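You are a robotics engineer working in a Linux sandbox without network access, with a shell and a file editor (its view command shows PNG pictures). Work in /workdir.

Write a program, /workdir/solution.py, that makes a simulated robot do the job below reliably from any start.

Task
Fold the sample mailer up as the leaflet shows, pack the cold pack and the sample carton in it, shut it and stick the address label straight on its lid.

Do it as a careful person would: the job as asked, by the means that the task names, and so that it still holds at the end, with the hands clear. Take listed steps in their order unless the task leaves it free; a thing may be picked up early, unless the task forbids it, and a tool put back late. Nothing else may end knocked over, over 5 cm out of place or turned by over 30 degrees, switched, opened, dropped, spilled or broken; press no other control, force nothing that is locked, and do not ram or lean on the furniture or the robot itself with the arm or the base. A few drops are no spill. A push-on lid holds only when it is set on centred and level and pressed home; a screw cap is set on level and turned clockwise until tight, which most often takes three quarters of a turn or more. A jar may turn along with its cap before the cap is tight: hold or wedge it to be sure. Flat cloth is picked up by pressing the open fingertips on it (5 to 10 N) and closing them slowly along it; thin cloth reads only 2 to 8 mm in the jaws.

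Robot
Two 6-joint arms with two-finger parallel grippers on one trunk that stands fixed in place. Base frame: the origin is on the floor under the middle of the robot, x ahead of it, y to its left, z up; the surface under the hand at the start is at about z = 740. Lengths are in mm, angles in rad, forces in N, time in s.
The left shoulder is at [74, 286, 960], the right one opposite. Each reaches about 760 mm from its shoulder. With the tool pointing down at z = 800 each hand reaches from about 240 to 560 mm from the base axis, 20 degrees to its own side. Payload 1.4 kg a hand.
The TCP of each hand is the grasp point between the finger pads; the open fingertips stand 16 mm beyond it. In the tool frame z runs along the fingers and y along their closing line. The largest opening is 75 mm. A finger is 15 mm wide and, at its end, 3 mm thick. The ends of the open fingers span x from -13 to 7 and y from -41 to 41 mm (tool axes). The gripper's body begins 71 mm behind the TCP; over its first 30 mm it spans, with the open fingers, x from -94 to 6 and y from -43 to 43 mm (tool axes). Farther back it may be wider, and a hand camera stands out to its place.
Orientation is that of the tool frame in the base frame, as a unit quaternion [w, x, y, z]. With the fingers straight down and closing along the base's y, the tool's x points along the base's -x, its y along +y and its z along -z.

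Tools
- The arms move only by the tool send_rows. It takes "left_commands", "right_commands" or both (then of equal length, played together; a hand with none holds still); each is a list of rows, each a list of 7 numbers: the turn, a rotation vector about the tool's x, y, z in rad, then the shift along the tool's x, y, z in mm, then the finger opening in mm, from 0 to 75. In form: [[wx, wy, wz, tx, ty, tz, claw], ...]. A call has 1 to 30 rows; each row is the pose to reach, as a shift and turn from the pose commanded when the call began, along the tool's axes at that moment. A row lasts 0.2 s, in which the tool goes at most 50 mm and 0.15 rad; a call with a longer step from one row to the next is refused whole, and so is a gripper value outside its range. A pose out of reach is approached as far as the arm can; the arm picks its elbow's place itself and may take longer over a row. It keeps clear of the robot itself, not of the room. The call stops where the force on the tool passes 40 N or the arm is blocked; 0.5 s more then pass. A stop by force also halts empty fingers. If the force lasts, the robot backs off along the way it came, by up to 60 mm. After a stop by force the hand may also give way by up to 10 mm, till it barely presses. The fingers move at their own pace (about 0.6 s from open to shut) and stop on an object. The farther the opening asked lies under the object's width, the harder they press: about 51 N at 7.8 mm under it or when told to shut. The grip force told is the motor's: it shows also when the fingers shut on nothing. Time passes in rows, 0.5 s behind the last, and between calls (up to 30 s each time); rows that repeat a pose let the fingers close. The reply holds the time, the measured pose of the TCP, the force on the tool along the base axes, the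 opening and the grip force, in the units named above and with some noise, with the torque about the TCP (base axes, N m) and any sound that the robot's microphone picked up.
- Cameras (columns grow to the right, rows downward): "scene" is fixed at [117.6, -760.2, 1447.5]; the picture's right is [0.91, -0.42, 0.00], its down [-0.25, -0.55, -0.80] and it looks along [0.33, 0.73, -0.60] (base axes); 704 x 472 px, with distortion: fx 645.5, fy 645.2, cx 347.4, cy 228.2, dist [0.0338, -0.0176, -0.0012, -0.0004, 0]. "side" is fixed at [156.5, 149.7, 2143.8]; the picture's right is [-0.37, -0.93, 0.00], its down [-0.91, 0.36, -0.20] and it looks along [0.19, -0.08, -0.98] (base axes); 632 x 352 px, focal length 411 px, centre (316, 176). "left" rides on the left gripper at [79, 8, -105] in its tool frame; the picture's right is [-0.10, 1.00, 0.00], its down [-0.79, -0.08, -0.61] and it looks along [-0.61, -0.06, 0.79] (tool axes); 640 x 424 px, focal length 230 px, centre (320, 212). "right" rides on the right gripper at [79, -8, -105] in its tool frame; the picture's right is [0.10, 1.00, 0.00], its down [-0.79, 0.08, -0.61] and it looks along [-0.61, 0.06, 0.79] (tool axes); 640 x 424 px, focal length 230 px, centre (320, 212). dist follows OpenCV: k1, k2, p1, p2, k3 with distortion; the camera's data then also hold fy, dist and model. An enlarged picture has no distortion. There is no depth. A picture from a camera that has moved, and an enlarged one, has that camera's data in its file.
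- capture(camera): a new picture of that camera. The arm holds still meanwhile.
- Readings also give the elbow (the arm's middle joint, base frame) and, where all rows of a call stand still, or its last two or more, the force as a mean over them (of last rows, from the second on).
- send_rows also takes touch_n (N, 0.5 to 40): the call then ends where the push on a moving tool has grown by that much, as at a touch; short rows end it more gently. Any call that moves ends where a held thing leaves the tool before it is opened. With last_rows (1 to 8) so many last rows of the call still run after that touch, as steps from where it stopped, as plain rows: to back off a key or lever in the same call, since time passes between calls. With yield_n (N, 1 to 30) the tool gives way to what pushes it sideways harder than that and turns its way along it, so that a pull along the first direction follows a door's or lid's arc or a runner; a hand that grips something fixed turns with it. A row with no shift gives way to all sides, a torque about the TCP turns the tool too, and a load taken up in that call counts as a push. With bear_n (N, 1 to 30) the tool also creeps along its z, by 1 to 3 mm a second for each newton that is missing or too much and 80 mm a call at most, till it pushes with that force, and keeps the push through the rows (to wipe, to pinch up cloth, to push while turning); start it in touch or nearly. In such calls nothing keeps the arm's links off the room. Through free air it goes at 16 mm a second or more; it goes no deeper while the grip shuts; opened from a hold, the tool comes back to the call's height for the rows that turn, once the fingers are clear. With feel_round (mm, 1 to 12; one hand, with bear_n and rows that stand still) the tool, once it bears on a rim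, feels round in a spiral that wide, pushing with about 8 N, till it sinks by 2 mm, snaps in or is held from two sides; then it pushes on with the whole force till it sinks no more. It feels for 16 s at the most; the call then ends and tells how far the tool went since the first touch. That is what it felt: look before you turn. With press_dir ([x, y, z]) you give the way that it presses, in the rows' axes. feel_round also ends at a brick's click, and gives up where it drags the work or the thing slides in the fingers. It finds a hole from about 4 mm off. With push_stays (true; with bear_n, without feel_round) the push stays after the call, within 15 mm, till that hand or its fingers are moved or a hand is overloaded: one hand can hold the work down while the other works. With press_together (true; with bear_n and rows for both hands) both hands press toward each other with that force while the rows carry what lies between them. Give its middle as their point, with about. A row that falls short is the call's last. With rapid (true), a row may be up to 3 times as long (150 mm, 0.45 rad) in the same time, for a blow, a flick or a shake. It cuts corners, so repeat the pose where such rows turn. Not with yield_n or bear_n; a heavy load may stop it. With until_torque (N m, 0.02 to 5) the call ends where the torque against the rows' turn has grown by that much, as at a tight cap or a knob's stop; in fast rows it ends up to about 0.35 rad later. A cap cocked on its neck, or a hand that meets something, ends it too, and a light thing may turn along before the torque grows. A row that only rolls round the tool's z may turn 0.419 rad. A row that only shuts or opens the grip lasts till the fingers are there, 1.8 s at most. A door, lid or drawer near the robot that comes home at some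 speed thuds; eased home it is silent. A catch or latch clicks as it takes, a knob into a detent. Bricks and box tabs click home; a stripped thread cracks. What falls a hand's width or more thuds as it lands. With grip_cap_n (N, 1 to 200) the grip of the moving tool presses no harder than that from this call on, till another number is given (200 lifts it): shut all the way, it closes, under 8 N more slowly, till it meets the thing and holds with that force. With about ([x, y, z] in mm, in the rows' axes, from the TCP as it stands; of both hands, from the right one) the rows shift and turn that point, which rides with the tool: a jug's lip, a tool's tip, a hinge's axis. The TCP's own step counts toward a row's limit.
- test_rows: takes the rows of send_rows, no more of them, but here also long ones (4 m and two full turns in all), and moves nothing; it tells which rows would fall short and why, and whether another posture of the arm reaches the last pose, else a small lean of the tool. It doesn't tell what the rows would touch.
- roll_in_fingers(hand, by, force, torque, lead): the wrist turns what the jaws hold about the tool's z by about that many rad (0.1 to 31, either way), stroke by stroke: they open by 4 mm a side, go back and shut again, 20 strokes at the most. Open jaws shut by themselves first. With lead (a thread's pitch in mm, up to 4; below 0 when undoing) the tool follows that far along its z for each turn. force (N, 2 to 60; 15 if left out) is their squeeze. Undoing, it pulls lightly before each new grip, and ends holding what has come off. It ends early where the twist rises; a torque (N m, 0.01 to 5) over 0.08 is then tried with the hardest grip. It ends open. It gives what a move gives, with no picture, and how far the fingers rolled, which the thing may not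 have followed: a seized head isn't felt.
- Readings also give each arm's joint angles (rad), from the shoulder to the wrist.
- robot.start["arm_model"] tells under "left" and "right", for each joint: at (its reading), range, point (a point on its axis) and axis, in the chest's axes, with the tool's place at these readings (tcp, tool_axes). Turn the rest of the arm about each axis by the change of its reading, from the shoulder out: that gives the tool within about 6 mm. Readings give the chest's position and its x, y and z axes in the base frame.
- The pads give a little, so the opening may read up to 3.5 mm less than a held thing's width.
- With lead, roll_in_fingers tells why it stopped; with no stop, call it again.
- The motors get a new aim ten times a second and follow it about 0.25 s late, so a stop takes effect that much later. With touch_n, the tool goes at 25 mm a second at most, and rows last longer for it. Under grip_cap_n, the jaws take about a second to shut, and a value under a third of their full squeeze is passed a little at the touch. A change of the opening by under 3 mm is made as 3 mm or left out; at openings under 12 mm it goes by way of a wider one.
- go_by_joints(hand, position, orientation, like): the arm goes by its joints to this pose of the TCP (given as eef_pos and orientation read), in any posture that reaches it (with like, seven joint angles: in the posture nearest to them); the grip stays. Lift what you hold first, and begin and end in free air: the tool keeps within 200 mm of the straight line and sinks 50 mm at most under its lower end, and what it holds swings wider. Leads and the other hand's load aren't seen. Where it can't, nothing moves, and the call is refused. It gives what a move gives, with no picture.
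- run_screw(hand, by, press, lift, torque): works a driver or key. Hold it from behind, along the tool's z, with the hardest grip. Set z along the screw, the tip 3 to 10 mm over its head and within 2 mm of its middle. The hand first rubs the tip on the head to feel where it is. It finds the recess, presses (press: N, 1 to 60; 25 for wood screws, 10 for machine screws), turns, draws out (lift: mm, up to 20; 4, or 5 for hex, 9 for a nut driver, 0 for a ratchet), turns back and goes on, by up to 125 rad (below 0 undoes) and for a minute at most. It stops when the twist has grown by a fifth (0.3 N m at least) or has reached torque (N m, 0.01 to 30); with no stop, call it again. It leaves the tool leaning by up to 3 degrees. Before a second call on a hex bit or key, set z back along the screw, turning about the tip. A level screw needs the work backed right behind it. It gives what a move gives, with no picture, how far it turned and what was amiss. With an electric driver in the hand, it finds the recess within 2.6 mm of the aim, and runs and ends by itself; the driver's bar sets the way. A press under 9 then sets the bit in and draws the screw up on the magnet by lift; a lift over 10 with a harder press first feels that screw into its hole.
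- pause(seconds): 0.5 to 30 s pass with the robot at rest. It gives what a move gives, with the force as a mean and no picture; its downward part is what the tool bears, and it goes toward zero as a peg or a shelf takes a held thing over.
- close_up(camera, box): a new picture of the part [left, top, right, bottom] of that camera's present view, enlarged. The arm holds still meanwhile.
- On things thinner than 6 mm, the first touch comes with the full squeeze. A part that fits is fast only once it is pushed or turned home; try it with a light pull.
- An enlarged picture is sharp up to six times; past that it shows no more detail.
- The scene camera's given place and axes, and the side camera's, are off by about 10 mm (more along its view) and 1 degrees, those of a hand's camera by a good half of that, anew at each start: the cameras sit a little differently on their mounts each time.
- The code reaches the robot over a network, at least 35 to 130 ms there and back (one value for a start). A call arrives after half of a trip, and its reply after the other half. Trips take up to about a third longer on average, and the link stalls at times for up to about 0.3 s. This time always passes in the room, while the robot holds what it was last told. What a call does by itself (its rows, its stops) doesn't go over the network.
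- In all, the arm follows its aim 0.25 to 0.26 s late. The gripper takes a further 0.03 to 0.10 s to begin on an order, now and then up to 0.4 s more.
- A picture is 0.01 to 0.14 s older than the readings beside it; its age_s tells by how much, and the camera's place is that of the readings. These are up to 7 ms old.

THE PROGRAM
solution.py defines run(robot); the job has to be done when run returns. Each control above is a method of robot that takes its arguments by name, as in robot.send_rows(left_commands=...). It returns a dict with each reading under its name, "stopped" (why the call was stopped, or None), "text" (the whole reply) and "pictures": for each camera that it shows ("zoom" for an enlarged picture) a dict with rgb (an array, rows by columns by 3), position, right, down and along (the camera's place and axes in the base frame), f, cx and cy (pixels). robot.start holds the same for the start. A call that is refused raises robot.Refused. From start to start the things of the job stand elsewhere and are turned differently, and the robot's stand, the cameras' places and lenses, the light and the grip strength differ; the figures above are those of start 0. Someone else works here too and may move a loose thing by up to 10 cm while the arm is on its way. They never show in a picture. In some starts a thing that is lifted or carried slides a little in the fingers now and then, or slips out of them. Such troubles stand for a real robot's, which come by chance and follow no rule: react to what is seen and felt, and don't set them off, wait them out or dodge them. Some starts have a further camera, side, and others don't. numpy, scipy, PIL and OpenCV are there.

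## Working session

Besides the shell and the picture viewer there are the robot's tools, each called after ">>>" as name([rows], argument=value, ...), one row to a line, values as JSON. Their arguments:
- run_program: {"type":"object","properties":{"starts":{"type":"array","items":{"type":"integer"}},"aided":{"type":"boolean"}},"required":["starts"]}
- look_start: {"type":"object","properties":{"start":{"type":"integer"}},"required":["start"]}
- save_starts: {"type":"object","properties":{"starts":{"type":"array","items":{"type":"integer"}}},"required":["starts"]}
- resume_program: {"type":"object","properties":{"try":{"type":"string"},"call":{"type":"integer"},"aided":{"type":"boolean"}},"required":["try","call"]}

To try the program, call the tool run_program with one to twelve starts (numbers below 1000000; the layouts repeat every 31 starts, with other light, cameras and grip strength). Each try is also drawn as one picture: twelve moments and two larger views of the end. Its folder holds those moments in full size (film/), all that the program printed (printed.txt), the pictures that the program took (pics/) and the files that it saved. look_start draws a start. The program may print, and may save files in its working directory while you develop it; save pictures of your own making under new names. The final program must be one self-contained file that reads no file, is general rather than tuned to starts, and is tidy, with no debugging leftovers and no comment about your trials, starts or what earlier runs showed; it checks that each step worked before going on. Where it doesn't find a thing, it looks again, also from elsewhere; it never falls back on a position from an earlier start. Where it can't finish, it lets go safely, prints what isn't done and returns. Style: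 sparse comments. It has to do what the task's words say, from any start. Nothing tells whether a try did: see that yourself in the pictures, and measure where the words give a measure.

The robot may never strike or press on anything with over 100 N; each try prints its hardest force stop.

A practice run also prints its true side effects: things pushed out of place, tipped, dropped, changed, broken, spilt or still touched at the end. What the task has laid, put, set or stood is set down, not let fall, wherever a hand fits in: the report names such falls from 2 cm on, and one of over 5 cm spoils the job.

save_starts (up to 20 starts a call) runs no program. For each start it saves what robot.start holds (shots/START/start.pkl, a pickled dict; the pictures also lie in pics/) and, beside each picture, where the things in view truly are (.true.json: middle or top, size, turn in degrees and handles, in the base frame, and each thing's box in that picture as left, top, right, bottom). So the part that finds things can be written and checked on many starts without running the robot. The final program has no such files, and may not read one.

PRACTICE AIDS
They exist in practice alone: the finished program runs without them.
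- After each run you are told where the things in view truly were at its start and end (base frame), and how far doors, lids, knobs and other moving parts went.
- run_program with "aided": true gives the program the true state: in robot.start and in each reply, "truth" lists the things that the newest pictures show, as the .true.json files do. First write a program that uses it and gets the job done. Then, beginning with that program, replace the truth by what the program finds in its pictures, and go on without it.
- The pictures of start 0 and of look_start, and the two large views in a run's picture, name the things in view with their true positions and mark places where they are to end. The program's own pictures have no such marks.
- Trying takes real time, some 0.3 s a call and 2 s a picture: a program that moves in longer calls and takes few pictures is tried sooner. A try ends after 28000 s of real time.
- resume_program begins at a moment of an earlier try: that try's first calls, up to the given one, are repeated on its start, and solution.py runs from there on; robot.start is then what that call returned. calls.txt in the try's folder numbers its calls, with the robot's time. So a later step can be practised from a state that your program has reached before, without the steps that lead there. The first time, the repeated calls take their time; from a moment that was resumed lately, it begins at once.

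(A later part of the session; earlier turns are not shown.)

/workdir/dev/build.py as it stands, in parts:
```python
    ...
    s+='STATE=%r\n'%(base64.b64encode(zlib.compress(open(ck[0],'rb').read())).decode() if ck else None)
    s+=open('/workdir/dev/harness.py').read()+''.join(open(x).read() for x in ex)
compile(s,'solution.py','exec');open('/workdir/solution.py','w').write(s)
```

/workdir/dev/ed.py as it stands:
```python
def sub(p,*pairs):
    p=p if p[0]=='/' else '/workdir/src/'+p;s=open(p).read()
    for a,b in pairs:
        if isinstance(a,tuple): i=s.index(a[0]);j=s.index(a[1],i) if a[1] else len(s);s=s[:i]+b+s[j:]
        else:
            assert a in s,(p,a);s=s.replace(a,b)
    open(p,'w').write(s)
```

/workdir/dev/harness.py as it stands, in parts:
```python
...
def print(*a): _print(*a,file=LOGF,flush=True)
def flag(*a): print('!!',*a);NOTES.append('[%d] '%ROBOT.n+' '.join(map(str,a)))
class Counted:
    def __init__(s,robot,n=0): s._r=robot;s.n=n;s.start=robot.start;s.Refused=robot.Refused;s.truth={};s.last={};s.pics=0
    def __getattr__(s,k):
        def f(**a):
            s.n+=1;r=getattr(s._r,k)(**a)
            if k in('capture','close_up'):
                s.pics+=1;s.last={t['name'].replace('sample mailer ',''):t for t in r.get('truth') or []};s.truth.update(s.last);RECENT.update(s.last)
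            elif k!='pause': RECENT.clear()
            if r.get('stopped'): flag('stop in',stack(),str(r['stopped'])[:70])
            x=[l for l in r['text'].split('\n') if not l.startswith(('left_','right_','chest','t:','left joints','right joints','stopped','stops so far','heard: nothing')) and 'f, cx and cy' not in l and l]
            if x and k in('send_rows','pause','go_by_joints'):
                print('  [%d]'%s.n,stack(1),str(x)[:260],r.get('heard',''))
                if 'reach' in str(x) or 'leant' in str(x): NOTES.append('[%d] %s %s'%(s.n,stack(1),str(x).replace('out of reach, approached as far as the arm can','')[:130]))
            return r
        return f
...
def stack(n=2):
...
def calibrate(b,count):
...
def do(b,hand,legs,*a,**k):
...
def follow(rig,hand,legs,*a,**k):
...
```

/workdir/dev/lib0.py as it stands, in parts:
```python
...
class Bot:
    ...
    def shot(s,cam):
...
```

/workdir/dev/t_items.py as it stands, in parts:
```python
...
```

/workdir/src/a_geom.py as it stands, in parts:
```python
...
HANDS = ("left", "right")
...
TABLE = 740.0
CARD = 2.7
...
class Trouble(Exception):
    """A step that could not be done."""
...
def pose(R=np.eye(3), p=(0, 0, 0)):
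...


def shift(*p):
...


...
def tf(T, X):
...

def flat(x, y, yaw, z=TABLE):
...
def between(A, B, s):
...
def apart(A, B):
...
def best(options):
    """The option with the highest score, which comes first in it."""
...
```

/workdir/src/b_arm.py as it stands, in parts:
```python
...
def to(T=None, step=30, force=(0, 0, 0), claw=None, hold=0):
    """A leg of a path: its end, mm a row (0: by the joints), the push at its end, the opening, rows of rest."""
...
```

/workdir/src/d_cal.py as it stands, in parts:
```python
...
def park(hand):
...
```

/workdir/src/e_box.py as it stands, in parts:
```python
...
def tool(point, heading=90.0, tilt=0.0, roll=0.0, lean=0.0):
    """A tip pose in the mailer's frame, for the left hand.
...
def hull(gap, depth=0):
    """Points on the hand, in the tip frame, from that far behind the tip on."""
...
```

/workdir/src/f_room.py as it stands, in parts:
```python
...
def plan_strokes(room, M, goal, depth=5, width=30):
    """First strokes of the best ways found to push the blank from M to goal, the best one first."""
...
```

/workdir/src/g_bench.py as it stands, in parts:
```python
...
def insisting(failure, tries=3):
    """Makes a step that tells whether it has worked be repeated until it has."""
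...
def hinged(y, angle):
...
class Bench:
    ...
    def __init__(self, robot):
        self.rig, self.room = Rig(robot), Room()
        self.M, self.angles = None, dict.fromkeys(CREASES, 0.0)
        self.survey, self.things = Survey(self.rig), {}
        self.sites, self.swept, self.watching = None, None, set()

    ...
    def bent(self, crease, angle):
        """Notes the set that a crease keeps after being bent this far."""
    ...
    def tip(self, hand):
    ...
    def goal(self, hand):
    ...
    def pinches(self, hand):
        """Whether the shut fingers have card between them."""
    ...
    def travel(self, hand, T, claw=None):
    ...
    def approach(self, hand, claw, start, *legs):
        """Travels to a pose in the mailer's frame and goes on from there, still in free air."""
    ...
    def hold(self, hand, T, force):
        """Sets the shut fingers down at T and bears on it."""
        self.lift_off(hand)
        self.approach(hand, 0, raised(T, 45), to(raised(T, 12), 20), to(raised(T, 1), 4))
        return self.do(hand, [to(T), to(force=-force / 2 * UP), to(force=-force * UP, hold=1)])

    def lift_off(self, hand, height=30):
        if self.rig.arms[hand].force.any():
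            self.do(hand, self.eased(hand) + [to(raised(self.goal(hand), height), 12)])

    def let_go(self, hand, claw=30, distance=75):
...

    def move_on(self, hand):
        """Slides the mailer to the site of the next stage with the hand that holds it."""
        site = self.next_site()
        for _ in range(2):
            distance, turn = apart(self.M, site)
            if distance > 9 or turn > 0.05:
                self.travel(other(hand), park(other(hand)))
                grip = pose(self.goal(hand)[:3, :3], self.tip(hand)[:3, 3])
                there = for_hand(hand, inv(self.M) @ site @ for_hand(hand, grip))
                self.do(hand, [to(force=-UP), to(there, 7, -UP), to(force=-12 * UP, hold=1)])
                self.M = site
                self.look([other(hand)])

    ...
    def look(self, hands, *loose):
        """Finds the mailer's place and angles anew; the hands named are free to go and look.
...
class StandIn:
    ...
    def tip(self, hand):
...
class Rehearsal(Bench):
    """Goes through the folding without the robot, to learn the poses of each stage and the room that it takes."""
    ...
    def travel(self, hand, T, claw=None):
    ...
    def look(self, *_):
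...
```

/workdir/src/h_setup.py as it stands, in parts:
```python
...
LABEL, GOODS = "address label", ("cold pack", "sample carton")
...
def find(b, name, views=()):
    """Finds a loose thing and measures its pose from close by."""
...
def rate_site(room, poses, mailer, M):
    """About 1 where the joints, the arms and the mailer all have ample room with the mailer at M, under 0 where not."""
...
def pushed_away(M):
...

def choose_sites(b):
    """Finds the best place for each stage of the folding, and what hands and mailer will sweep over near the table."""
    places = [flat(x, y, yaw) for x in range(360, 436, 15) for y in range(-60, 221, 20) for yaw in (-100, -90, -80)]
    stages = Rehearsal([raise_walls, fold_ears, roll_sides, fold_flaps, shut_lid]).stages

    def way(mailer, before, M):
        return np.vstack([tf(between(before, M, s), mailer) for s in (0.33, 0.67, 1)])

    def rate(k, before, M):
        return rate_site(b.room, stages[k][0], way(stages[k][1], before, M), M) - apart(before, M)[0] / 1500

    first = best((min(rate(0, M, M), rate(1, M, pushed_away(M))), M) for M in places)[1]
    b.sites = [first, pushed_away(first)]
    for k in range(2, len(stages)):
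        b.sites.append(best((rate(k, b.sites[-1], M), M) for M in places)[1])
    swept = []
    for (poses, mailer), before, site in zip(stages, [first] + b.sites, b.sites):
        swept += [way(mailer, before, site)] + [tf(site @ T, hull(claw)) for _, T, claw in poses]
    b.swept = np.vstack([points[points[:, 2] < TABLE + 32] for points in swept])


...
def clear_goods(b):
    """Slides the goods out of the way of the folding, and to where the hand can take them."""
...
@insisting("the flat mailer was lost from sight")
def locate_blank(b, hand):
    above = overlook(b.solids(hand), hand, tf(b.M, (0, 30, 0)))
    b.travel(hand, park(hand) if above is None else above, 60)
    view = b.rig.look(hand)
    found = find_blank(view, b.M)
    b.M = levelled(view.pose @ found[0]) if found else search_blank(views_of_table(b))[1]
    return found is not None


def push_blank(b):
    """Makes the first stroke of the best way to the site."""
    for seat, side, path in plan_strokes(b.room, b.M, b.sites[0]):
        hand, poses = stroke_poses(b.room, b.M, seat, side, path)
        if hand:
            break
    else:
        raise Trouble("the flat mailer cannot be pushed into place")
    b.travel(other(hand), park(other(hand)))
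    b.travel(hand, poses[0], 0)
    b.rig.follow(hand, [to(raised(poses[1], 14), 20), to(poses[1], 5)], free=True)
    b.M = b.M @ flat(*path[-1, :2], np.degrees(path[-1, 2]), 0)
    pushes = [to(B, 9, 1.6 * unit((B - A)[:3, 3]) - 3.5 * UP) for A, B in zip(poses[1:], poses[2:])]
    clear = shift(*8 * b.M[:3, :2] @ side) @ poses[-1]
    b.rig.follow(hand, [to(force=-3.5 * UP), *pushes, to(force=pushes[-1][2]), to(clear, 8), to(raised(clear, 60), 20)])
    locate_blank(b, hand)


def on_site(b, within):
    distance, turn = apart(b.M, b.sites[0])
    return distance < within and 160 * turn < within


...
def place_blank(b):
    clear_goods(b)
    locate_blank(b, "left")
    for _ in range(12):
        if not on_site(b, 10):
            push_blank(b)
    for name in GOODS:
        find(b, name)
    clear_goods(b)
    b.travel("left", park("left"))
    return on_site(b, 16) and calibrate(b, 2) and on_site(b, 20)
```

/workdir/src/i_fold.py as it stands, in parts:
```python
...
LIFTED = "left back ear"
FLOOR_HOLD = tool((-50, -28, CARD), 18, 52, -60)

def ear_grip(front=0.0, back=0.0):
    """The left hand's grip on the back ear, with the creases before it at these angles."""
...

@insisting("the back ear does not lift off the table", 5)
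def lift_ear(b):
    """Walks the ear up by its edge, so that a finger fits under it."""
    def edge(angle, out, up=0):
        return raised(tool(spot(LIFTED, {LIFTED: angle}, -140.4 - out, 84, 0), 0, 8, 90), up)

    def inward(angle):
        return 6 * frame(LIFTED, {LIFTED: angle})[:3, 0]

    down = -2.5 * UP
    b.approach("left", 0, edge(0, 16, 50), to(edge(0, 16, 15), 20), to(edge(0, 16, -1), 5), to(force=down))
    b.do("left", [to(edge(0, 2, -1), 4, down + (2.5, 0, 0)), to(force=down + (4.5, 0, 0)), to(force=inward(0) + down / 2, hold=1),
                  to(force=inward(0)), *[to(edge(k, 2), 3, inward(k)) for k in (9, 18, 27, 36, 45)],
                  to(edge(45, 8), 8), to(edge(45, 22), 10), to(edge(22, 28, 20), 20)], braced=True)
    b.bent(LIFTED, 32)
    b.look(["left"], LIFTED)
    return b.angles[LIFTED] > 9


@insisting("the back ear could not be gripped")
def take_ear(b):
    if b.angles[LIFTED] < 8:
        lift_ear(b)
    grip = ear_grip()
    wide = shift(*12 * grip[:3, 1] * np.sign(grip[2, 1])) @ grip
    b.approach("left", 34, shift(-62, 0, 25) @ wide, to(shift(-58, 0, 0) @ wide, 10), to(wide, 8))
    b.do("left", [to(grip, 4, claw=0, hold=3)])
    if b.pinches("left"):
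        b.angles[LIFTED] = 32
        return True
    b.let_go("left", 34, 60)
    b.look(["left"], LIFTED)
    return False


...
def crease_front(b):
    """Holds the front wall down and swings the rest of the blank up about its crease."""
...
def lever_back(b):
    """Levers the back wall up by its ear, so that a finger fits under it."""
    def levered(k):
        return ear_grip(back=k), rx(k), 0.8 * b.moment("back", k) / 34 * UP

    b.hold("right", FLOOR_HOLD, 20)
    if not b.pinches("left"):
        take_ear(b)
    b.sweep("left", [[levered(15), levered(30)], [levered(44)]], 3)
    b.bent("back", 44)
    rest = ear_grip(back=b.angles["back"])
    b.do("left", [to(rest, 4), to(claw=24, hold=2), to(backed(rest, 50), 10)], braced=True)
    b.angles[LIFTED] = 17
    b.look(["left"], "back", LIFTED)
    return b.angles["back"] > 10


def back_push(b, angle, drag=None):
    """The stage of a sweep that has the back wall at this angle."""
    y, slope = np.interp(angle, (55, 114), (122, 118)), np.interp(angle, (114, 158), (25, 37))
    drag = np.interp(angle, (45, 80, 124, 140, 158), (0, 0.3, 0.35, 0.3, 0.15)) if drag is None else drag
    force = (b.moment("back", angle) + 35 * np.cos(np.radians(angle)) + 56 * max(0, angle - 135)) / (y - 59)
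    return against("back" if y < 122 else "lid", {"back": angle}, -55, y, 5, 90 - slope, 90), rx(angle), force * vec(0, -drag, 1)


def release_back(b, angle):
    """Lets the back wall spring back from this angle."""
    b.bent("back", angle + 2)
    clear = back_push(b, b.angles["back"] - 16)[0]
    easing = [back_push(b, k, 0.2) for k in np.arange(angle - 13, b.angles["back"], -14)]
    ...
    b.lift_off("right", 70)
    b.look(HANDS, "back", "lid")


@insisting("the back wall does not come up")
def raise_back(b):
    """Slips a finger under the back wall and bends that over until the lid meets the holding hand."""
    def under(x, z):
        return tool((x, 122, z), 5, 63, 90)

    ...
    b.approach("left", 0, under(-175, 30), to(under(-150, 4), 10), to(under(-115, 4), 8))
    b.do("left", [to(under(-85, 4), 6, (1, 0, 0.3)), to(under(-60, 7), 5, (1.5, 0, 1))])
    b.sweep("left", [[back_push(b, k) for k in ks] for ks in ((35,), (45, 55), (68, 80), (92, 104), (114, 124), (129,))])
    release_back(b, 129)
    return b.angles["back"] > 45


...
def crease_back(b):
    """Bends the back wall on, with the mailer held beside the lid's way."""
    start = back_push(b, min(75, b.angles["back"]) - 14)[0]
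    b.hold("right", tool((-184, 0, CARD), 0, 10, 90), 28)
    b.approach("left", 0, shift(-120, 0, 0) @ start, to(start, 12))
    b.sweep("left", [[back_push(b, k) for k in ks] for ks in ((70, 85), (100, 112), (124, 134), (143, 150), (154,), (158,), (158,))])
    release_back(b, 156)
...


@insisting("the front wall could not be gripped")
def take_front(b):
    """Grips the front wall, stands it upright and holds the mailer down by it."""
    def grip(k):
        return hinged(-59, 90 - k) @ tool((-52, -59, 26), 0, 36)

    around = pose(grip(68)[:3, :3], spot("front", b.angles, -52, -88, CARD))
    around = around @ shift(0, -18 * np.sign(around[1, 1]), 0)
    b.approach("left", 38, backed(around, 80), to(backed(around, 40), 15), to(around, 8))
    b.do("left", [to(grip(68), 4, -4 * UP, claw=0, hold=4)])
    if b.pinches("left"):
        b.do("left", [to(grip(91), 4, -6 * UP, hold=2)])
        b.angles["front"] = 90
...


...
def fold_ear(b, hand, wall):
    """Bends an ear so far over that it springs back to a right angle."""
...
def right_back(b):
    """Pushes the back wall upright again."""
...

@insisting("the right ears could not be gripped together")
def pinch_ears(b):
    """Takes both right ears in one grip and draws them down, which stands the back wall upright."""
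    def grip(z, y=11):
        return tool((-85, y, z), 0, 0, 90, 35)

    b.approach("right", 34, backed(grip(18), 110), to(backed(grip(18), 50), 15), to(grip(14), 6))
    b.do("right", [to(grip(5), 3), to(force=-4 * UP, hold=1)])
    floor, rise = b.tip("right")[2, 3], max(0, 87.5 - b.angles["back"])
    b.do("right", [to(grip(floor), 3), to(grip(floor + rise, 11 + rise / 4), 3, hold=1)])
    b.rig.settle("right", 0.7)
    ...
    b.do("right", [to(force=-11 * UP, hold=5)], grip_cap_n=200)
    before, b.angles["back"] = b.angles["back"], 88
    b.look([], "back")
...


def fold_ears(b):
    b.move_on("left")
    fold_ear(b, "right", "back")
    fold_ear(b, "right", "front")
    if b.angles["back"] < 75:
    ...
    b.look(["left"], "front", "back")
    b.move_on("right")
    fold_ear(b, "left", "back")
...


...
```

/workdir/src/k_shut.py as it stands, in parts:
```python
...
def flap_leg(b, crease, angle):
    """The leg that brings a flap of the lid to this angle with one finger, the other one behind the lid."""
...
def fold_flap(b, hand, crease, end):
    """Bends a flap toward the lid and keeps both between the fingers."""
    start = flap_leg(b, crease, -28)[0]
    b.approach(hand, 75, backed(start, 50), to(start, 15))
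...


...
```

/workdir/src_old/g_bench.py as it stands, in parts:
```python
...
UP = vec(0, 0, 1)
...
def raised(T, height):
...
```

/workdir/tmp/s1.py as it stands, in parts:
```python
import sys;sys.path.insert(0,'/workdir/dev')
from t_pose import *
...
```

```bash
cd /workdir; cat > tmp/e1.py <<'E'
import sys;sys.path.insert(0,'/workdir/dev')
from ed import sub
sub('g_bench.py',
(('''        self.approach(hand, 0, raised(T, 45), to(raised(T, 12), 20), to(raised(T, 1), 4))''','''    def lift_off'''),
'''        self.approach(hand, 0, raised(T, 45), to(raised(T, 12), 20))
        return self.do(hand, [to(T, 4), to(force=-force / 2 * UP), to(force=-force * UP, hold=1)])

'''),
('''    def move_on(self, hand):''','''    def move_on(self, hand, press=12):'''),
('to(force=-12 * UP, hold=1)])\n                self.M = site','to(force=-press * UP, hold=1)])\n                self.M = site'),
('self.sites, self.swept, self.watching = None, None, set()','self.stages, self.sites, self.swept, self.watching = None, None, None, set()'),
)
sub('h_setup.py',
(('def choose_sites(b):','GRIP = '),'''def slid(mailer, before, after):
    return np.vstack([tf(between(before, after, s), mailer) for s in (0.33, 0.67, 1)])


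def note_swept(b):
    """Notes what hands and mailer will sweep over near the table."""
    swept = []
    for (poses, mailer), before, site in zip(b.stages, b.sites[:1] + b.sites, b.sites):
        swept += [slid(mailer, before, site)] + [tf(site @ T, hull(claw)) for _, T, claw in poses]
    b.swept = np.vstack([points[points[:, 2] < TABLE + 32] for points in swept])


def choose_sites(b):
    """Finds the best place for each stage of the folding."""
    places = [flat(x, y, yaw) for x in range(345, 436, 15) for y in range(-60, 221, 20) for yaw in (-100, -90, -80)]
    b.stages = Rehearsal([raise_walls, fold_ears, roll_sides, fold_flaps, shut_lid]).stages

    def rate(k, before, M):
        return rate_site(b.room, b.stages[k][0], slid(b.stages[k][1], before, M), M) - apart(before, M)[0] / 1500

    first = best((min(rate(0, M, M), rate(1, M, M), rate(2, M, pushed_away(M))), M) for M in places)[1]
    b.sites = [first, first, pushed_away(first)]
    for k in range(3, len(b.stages)):
        b.sites.append(best((rate(k, b.sites[-1], M), M) for M in places)[1])
    note_swept(b)


'''),
('plan_strokes(b.room, b.M, b.sites[0])','plan_strokes(b.room, b.M, b.sites[1])'),
(('''    clear = shift(*8 * b.M''','''    locate_blank(b, hand)\n\n\ndef on_site'''),
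'''    clear = shift(*8 * b.M[:3, :2] @ side) @ poses[-1]
    if b.rig.follow(hand, [to(force=-3.5 * UP), *pushes, to(force=pushes[-1][2])]):
        short = np.clip((poses[-1] - b.rig.tip(hand))[:2, 3], -10, 10)
        b.rig.follow(hand, [to(shift(*short, 0) @ poses[-1], 5, pushes[-1][2], hold=1), to(clear, 8), to(raised(clear, 60), 20)])
'''),
('apart(b.M, b.sites[0])\n    return distance < within','apart(b.M, b.sites[1])\n    return distance < within'),
(('''    for _ in range(12):
        if not on_site''',None),'''    for within in range(10, 40, 2):
        if not on_site(b, within):
            push_blank(b)
    if not on_site(b, 45):
        return False
    b.sites[0] = b.M
    note_swept(b)
    for name in GOODS:
        find(b, name)
    clear_goods(b)
    b.travel("left", park("left"))
    return calibrate(b, 2) and on_site(b, 50)
'''))
sub('i_fold.py',
('FLOOR_HOLD = tool((-50, -28, CARD), 18, 52, -60)','FLOOR_HOLD = tool((-58, -25, CARD), 20, 40, -30)'),
('@insisting("the back ear does not lift off the table", 5)\n',''),
(('''    b.bent(LIFTED, 32)''','''    grip = ear_grip()'''),'''    b.bent(LIFTED, 32)


@insisting("the back ear could not be gripped", 4)
def take_ear(b):
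    lift_ear(b)
    lift_ear(b)
    b.look(["left"], LIFTED)
    if b.angles[LIFTED] < 8:
        return False
'''),
('b.hold("right", FLOOR_HOLD, 20)','b.hold("right", FLOOR_HOLD, 18)'),
('np.interp(angle, (114, 158), (25, 37))','np.interp(angle, (35, 48, 90, 114, 158), (24, 19, 19, 25, 37))'),
('{"back": angle}, -55, y, 5,','{"back": angle}, -66, y, 5,'),
('''def release_back(b, angle):
    """Lets the back wall spring back from this angle."""
    b.bent("back", angle + 2)
    clear = back_push(b, b.angles["back"] - 16)[0]''','''def behind_back(b, angle):
    return shift(0, 15, 0) @ back_push(b, angle - 4)[0]


def release_back(b, angle):
    """Lets the back wall spring back from this angle."""
    b.bent("back", angle + 2)
    clear = behind_back(b, b.angles["back"] - 6)'''),
('b.look(HANDS, "back", "lid")\n\n\n@insisting("the back wall does not come up")','b.look(HANDS, "back", "lid", "left back ear", "right back ear")\n\n\n@insisting("the back wall does not come up")'),
('"""Slips a finger under the back wall and bends that over until the lid meets the holding hand."""','"""Slips a finger under the back wall and bends that over until the lid nears the holding hand."""'),
('to(under(-85, 4), 6, (1, 0, 0.3)), to(under(-60, 7), 5, (1.5, 0, 1))','to(under(-85, 4), 6, (1, 0, 0.3)), to(under(-64, 7), 5, (1.5, 0, 1))'),
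('''(92, 104), (114, 124), (129,))])
    release_back(b, 129)
    return b.angles["back"] > 45''','''(92, 104), (114,), (114,))])
    release_back(b, 114)
    return b.angles["back"] > 42'''),
('''    start = back_push(b, min(75, b.angles["back"]) - 14)[0]
    b.hold("right", tool((-184, 0, CARD), 0, 10, 90), 28)''','''    rest = min(75, b.angles["back"])
    start = behind_back(b, rest)
    b.hold("right", tool((-184, 0, CARD), 45, 18, 45), 28)'''),
('((70, 85), (100, 112), (124, 134), (143, 150), (154,), (158,), (158,))','((rest + 5, (rest + 90) / 2, 85), (100, 112), (124, 134), (143, 150), (154,), (158,), (158,))'),
('''    take_ear(b)
    crease_front(b)''','''    take_ear(b)
    b.lift_off("right")
    b.move_on("left", 0)
    crease_front(b)'''),
('''@insisting("the right ears could not be gripped together")
def pinch_ears(b):
    """Takes both right ears in one grip and draws them down, which stands the back wall upright."""
    def grip(z, y=11):
        return tool((-85, y, z), 0, 0, 90, 35)

''','''def pinch_ears(b, middle):
    """Takes both right ears in one grip and draws them down, which stands the back wall upright."""
    def grip(z, y=0):
        return tool((-85, middle + y, z), 0, 0, 90, 35)

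'''),
('grip(floor + rise, 11 + rise / 4)','grip(floor + rise, rise / 4)'),
(('''    before, b.angles["back"] = b.angles["back"], 88''','''def fold_ears(b):'''),'''    b.angles["back"] = 88


def join_ears(b):
    """Hands the mailer over to the right hand, which then keeps both walls up by their ears."""
    middle = 11
    for _ in range(5):
        if not b.pinches("left"):
            take_front(b)
            b.look(["right"], "right front ear", "right back ear")
        for wall in ("back", "front"):
            if b.angles[f"right {wall} ear"] < 72:
                fold_ear(b, "right", wall)
        if b.angles["back"] < 75:
            right_back(b)
        b.do("left", [to(front_grip(94), 3, -10 * UP)])
        with contextlib.suppress(Miss):
            pinch_ears(b, middle)
            b.look([])
            if b.pinches("right") and b.angles["back"] > 83:
                b.let_go("left")
                b.look(["left"], "front")
                if min(b.angles["front"], b.angles["back"]) > 80:
                    return
            middle += 3 if b.angles["back"] < b.angles["front"] else -3
            b.let_go("right", 34, 110)
            b.look(["right"], "front", "right back ear", "right front ear")
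    raise Trouble("the right ears could not be gripped together")


'''),
(('''    fold_ear(b, "right", "back")
    fold_ear(b, "right", "front")''','''    b.move_on("right")'''),'''    join_ears(b)
'''),
('''@insisting("the front wall could not be gripped")
def take_front(b):
    """Grips the front wall, stands it upright and holds the mailer down by it."""
    def grip(k):
        return hinged(-59, 90 - k) @ tool((-52, -59, 26), 0, 36)

    around = pose(grip(68)''','''def front_grip(angle):
    return hinged(-59, 90 - angle) @ tool((-52, -59, 26), 0, 36)


@insisting("the front wall could not be gripped")
def take_front(b):
    """Grips the front wall, stands it upright and holds the mailer down by it."""
    around = pose(front_grip(68)'''),
('to(grip(68), 4, -4 * UP','to(front_grip(68), 4, -4 * UP'),
('to(grip(91), 4','to(front_grip(91), 4'),
)
sub('k_shut.py',('start = flap_leg(b, crease, -28)[0]','start = flap_leg(b, crease, min(-28, b.angles[crease] - 20))[0]'))
sub('/workdir/dev/harness.py',
("""            if r.get('stopped'): flag('stop in',stack(),str(r['stopped'])[:70])""",
"""            if r.get('stopped'):
                flag('stop in',stack(),str(r['stopped'])[:110]);s.shot('stop')"""),
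("    def __getattr__(s,k):","""    def shot(s,tag):
        s.n+=1;r=s._r.capture(camera='scene');cv2.imwrite(f'{tag}{s.n:03d}.jpg',r['pictures']['scene']['rgb'][:,:,::-1],[1,92])
    def __getattr__(s,k):"""))
E
python tmp/e1.py; grep -n 'hinged(-59, 3)' src/*.py; python - <<'E'
import sys;sys.path.insert(0,'/workdir/dev')
from opt import *
print((hinged(-59,3)@front_grip(91)-front_grip(88)).round(3).any(),(hinged(-59,3)@front_grip(91)-front_grip(94)).round(3).any())
E
sed -n '/^def join_ears/,/^def wall_grip/p' src/i_fold.py
```

```text
False True
def join_ears(b):
    """Hands the mailer over to the right hand, which then keeps both walls up by their ears."""
    middle = 11
    for _ in range(5):
        if not b.pinches("left"):
            take_front(b)
            b.look(["right"], "right front ear", "right back ear")
        for wall in ("back", "front"):
            if b.angles[f"right {wall} ear"] < 72:
                fold_ear(b, "right", wall)
        if b.angles["back"] < 75:
            right_back(b)
        b.do("left", [to(front_grip(94), 3, -10 * UP)])
        with contextlib.suppress(Miss):
            pinch_ears(b, middle)
            b.look([])
            if b.pinches("right") and b.angles["back"] > 83:
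                b.let_go("left")
                b.look(["left"], "front")
                if min(b.angles["front"], b.angles["back"]) > 80:
                    return
            middle += 3 if b.angles["back"] < b.angles["front"] else -3
            b.let_go("right", 34, 110)
            b.look(["right"], "front", "right back ear", "right front ear")
    raise Trouble("the right ears could not be gripped together")


def fold_ears(b):
    b.move_on("left")
    join_ears(b)
    b.move_on("right")
    fold_ear(b, "left", "back")
    fold_ear(b, "left", "front")


def wall_grip(z, gap=9.4, tilt=0):
```

```bash
cd /workdir; cat > tmp/e1.py <<'E'
import sys;sys.path.insert(0,'/workdir/dev')
from ed import sub
sub('i_fold.py',('''        b.do("left", [to(front_grip(94), 3, -10 * UP)])
''','''        held = b.goal("left")
        b.do("left", [to(hinged(-59, 2 - np.degrees(np.arctan(held[2, 1] / held[1, 1]))) @ held, 3, -10 * UP)])
'''))
E
python tmp/e1.py; (python dev/t_choose.py 8 12 3 & python dev/t_choose.py 20 15 28; wait) 2>&1 | cut -c1-330
```

```text
20 9s |375   0  -90 m0.52 b99 f 3 l 1|375   0  -90 m0.13 b32 f 3 l 1|400   0  -90 m0.27 b29 f 7 l48|405  60  -90 m0.58 b46 f30 l76|390  60  -90 m0.36 b28 f63 l86|435 180  -90 m0.36 b99 f37 l99|375 140  -80 m0.30 b37 f86 l99
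 8 9s |360 -60  -90 m0.52 b95 f31 l16|360 -60  -90 m0.16 b18 f31 l16|400 -60  -90 m0.30 b29 f 8 l87|405  80  -90 m0.59 b46 f36 l39|390  60  -90 m0.36 b28 f99 l99|375 100  -90 m0.59 b50 f36 l99|345  80  -90 m0.30 b27 f51 l99 sa[373 404]>[400 440] co[335 244]>[520 360]
15 9s |360  20  -90 m0.51 b95 f21 l-10|360  20  -90 m0.06 b18 f21 l-10|400  20  -90 m0.15 b29 f17 l24|405 140  -90 m0.45 b46 f33 l69|390  60  -90 m0.36 b28 f58 l53|345 160  -90 m0.49 b27 f31 l99|375 140  -80 m0.30 b37 f41 l79 co[545 401]>[560 456]
12 9s |405 -20  -90 m0.43 b99 f17 l52|405 -20  -90 m0.26 b61 f17 l52|405 -20  -90 m0.30 b34 f32 l99|405 180  -90 m0.28 b46 f29 l99|390  60  -90 m0.36 b28 f87 l99|390  60  -90 m0.66 b63 f44 l99|375  60  -90 m0.23 b50 f27 l99 co[664 233]>[580 380]
28 9s |360 -20  -90 m0.52 b95 f26 l 7|360 -20  -90 m0.10 b18 f26 l 7|400 -20  -90 m0.30 b29 f16 l 1|405  80  -90 m0.59 b46 f32 l84|420  80  -80 m0.57 b37 f99 l38|405 140  -90 m0.72 b77 f35 l99|375 140  -80 m0.30 b37 f94 l90 co[546 306]>[540 400]
 3 9s |405 -40  -90 m0.41 b99 f50 l90|405 -40  -90 m0.29 b61 f50 l90|405 -40  -90 m0.30 b34 f29 l99|405  40  -90 m0.58 b46 f37 l99|405  40  -90 m0.38 b38 f99 l99|390  60  -90 m0.66 b63 f28 l99|375  40  -80 m0.29 b37 f45 l99 sa[487 210]>[620 340]
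```

```bash
cd /workdir; python dev/build.py dev keep quiet
```

```text
(no output)
```

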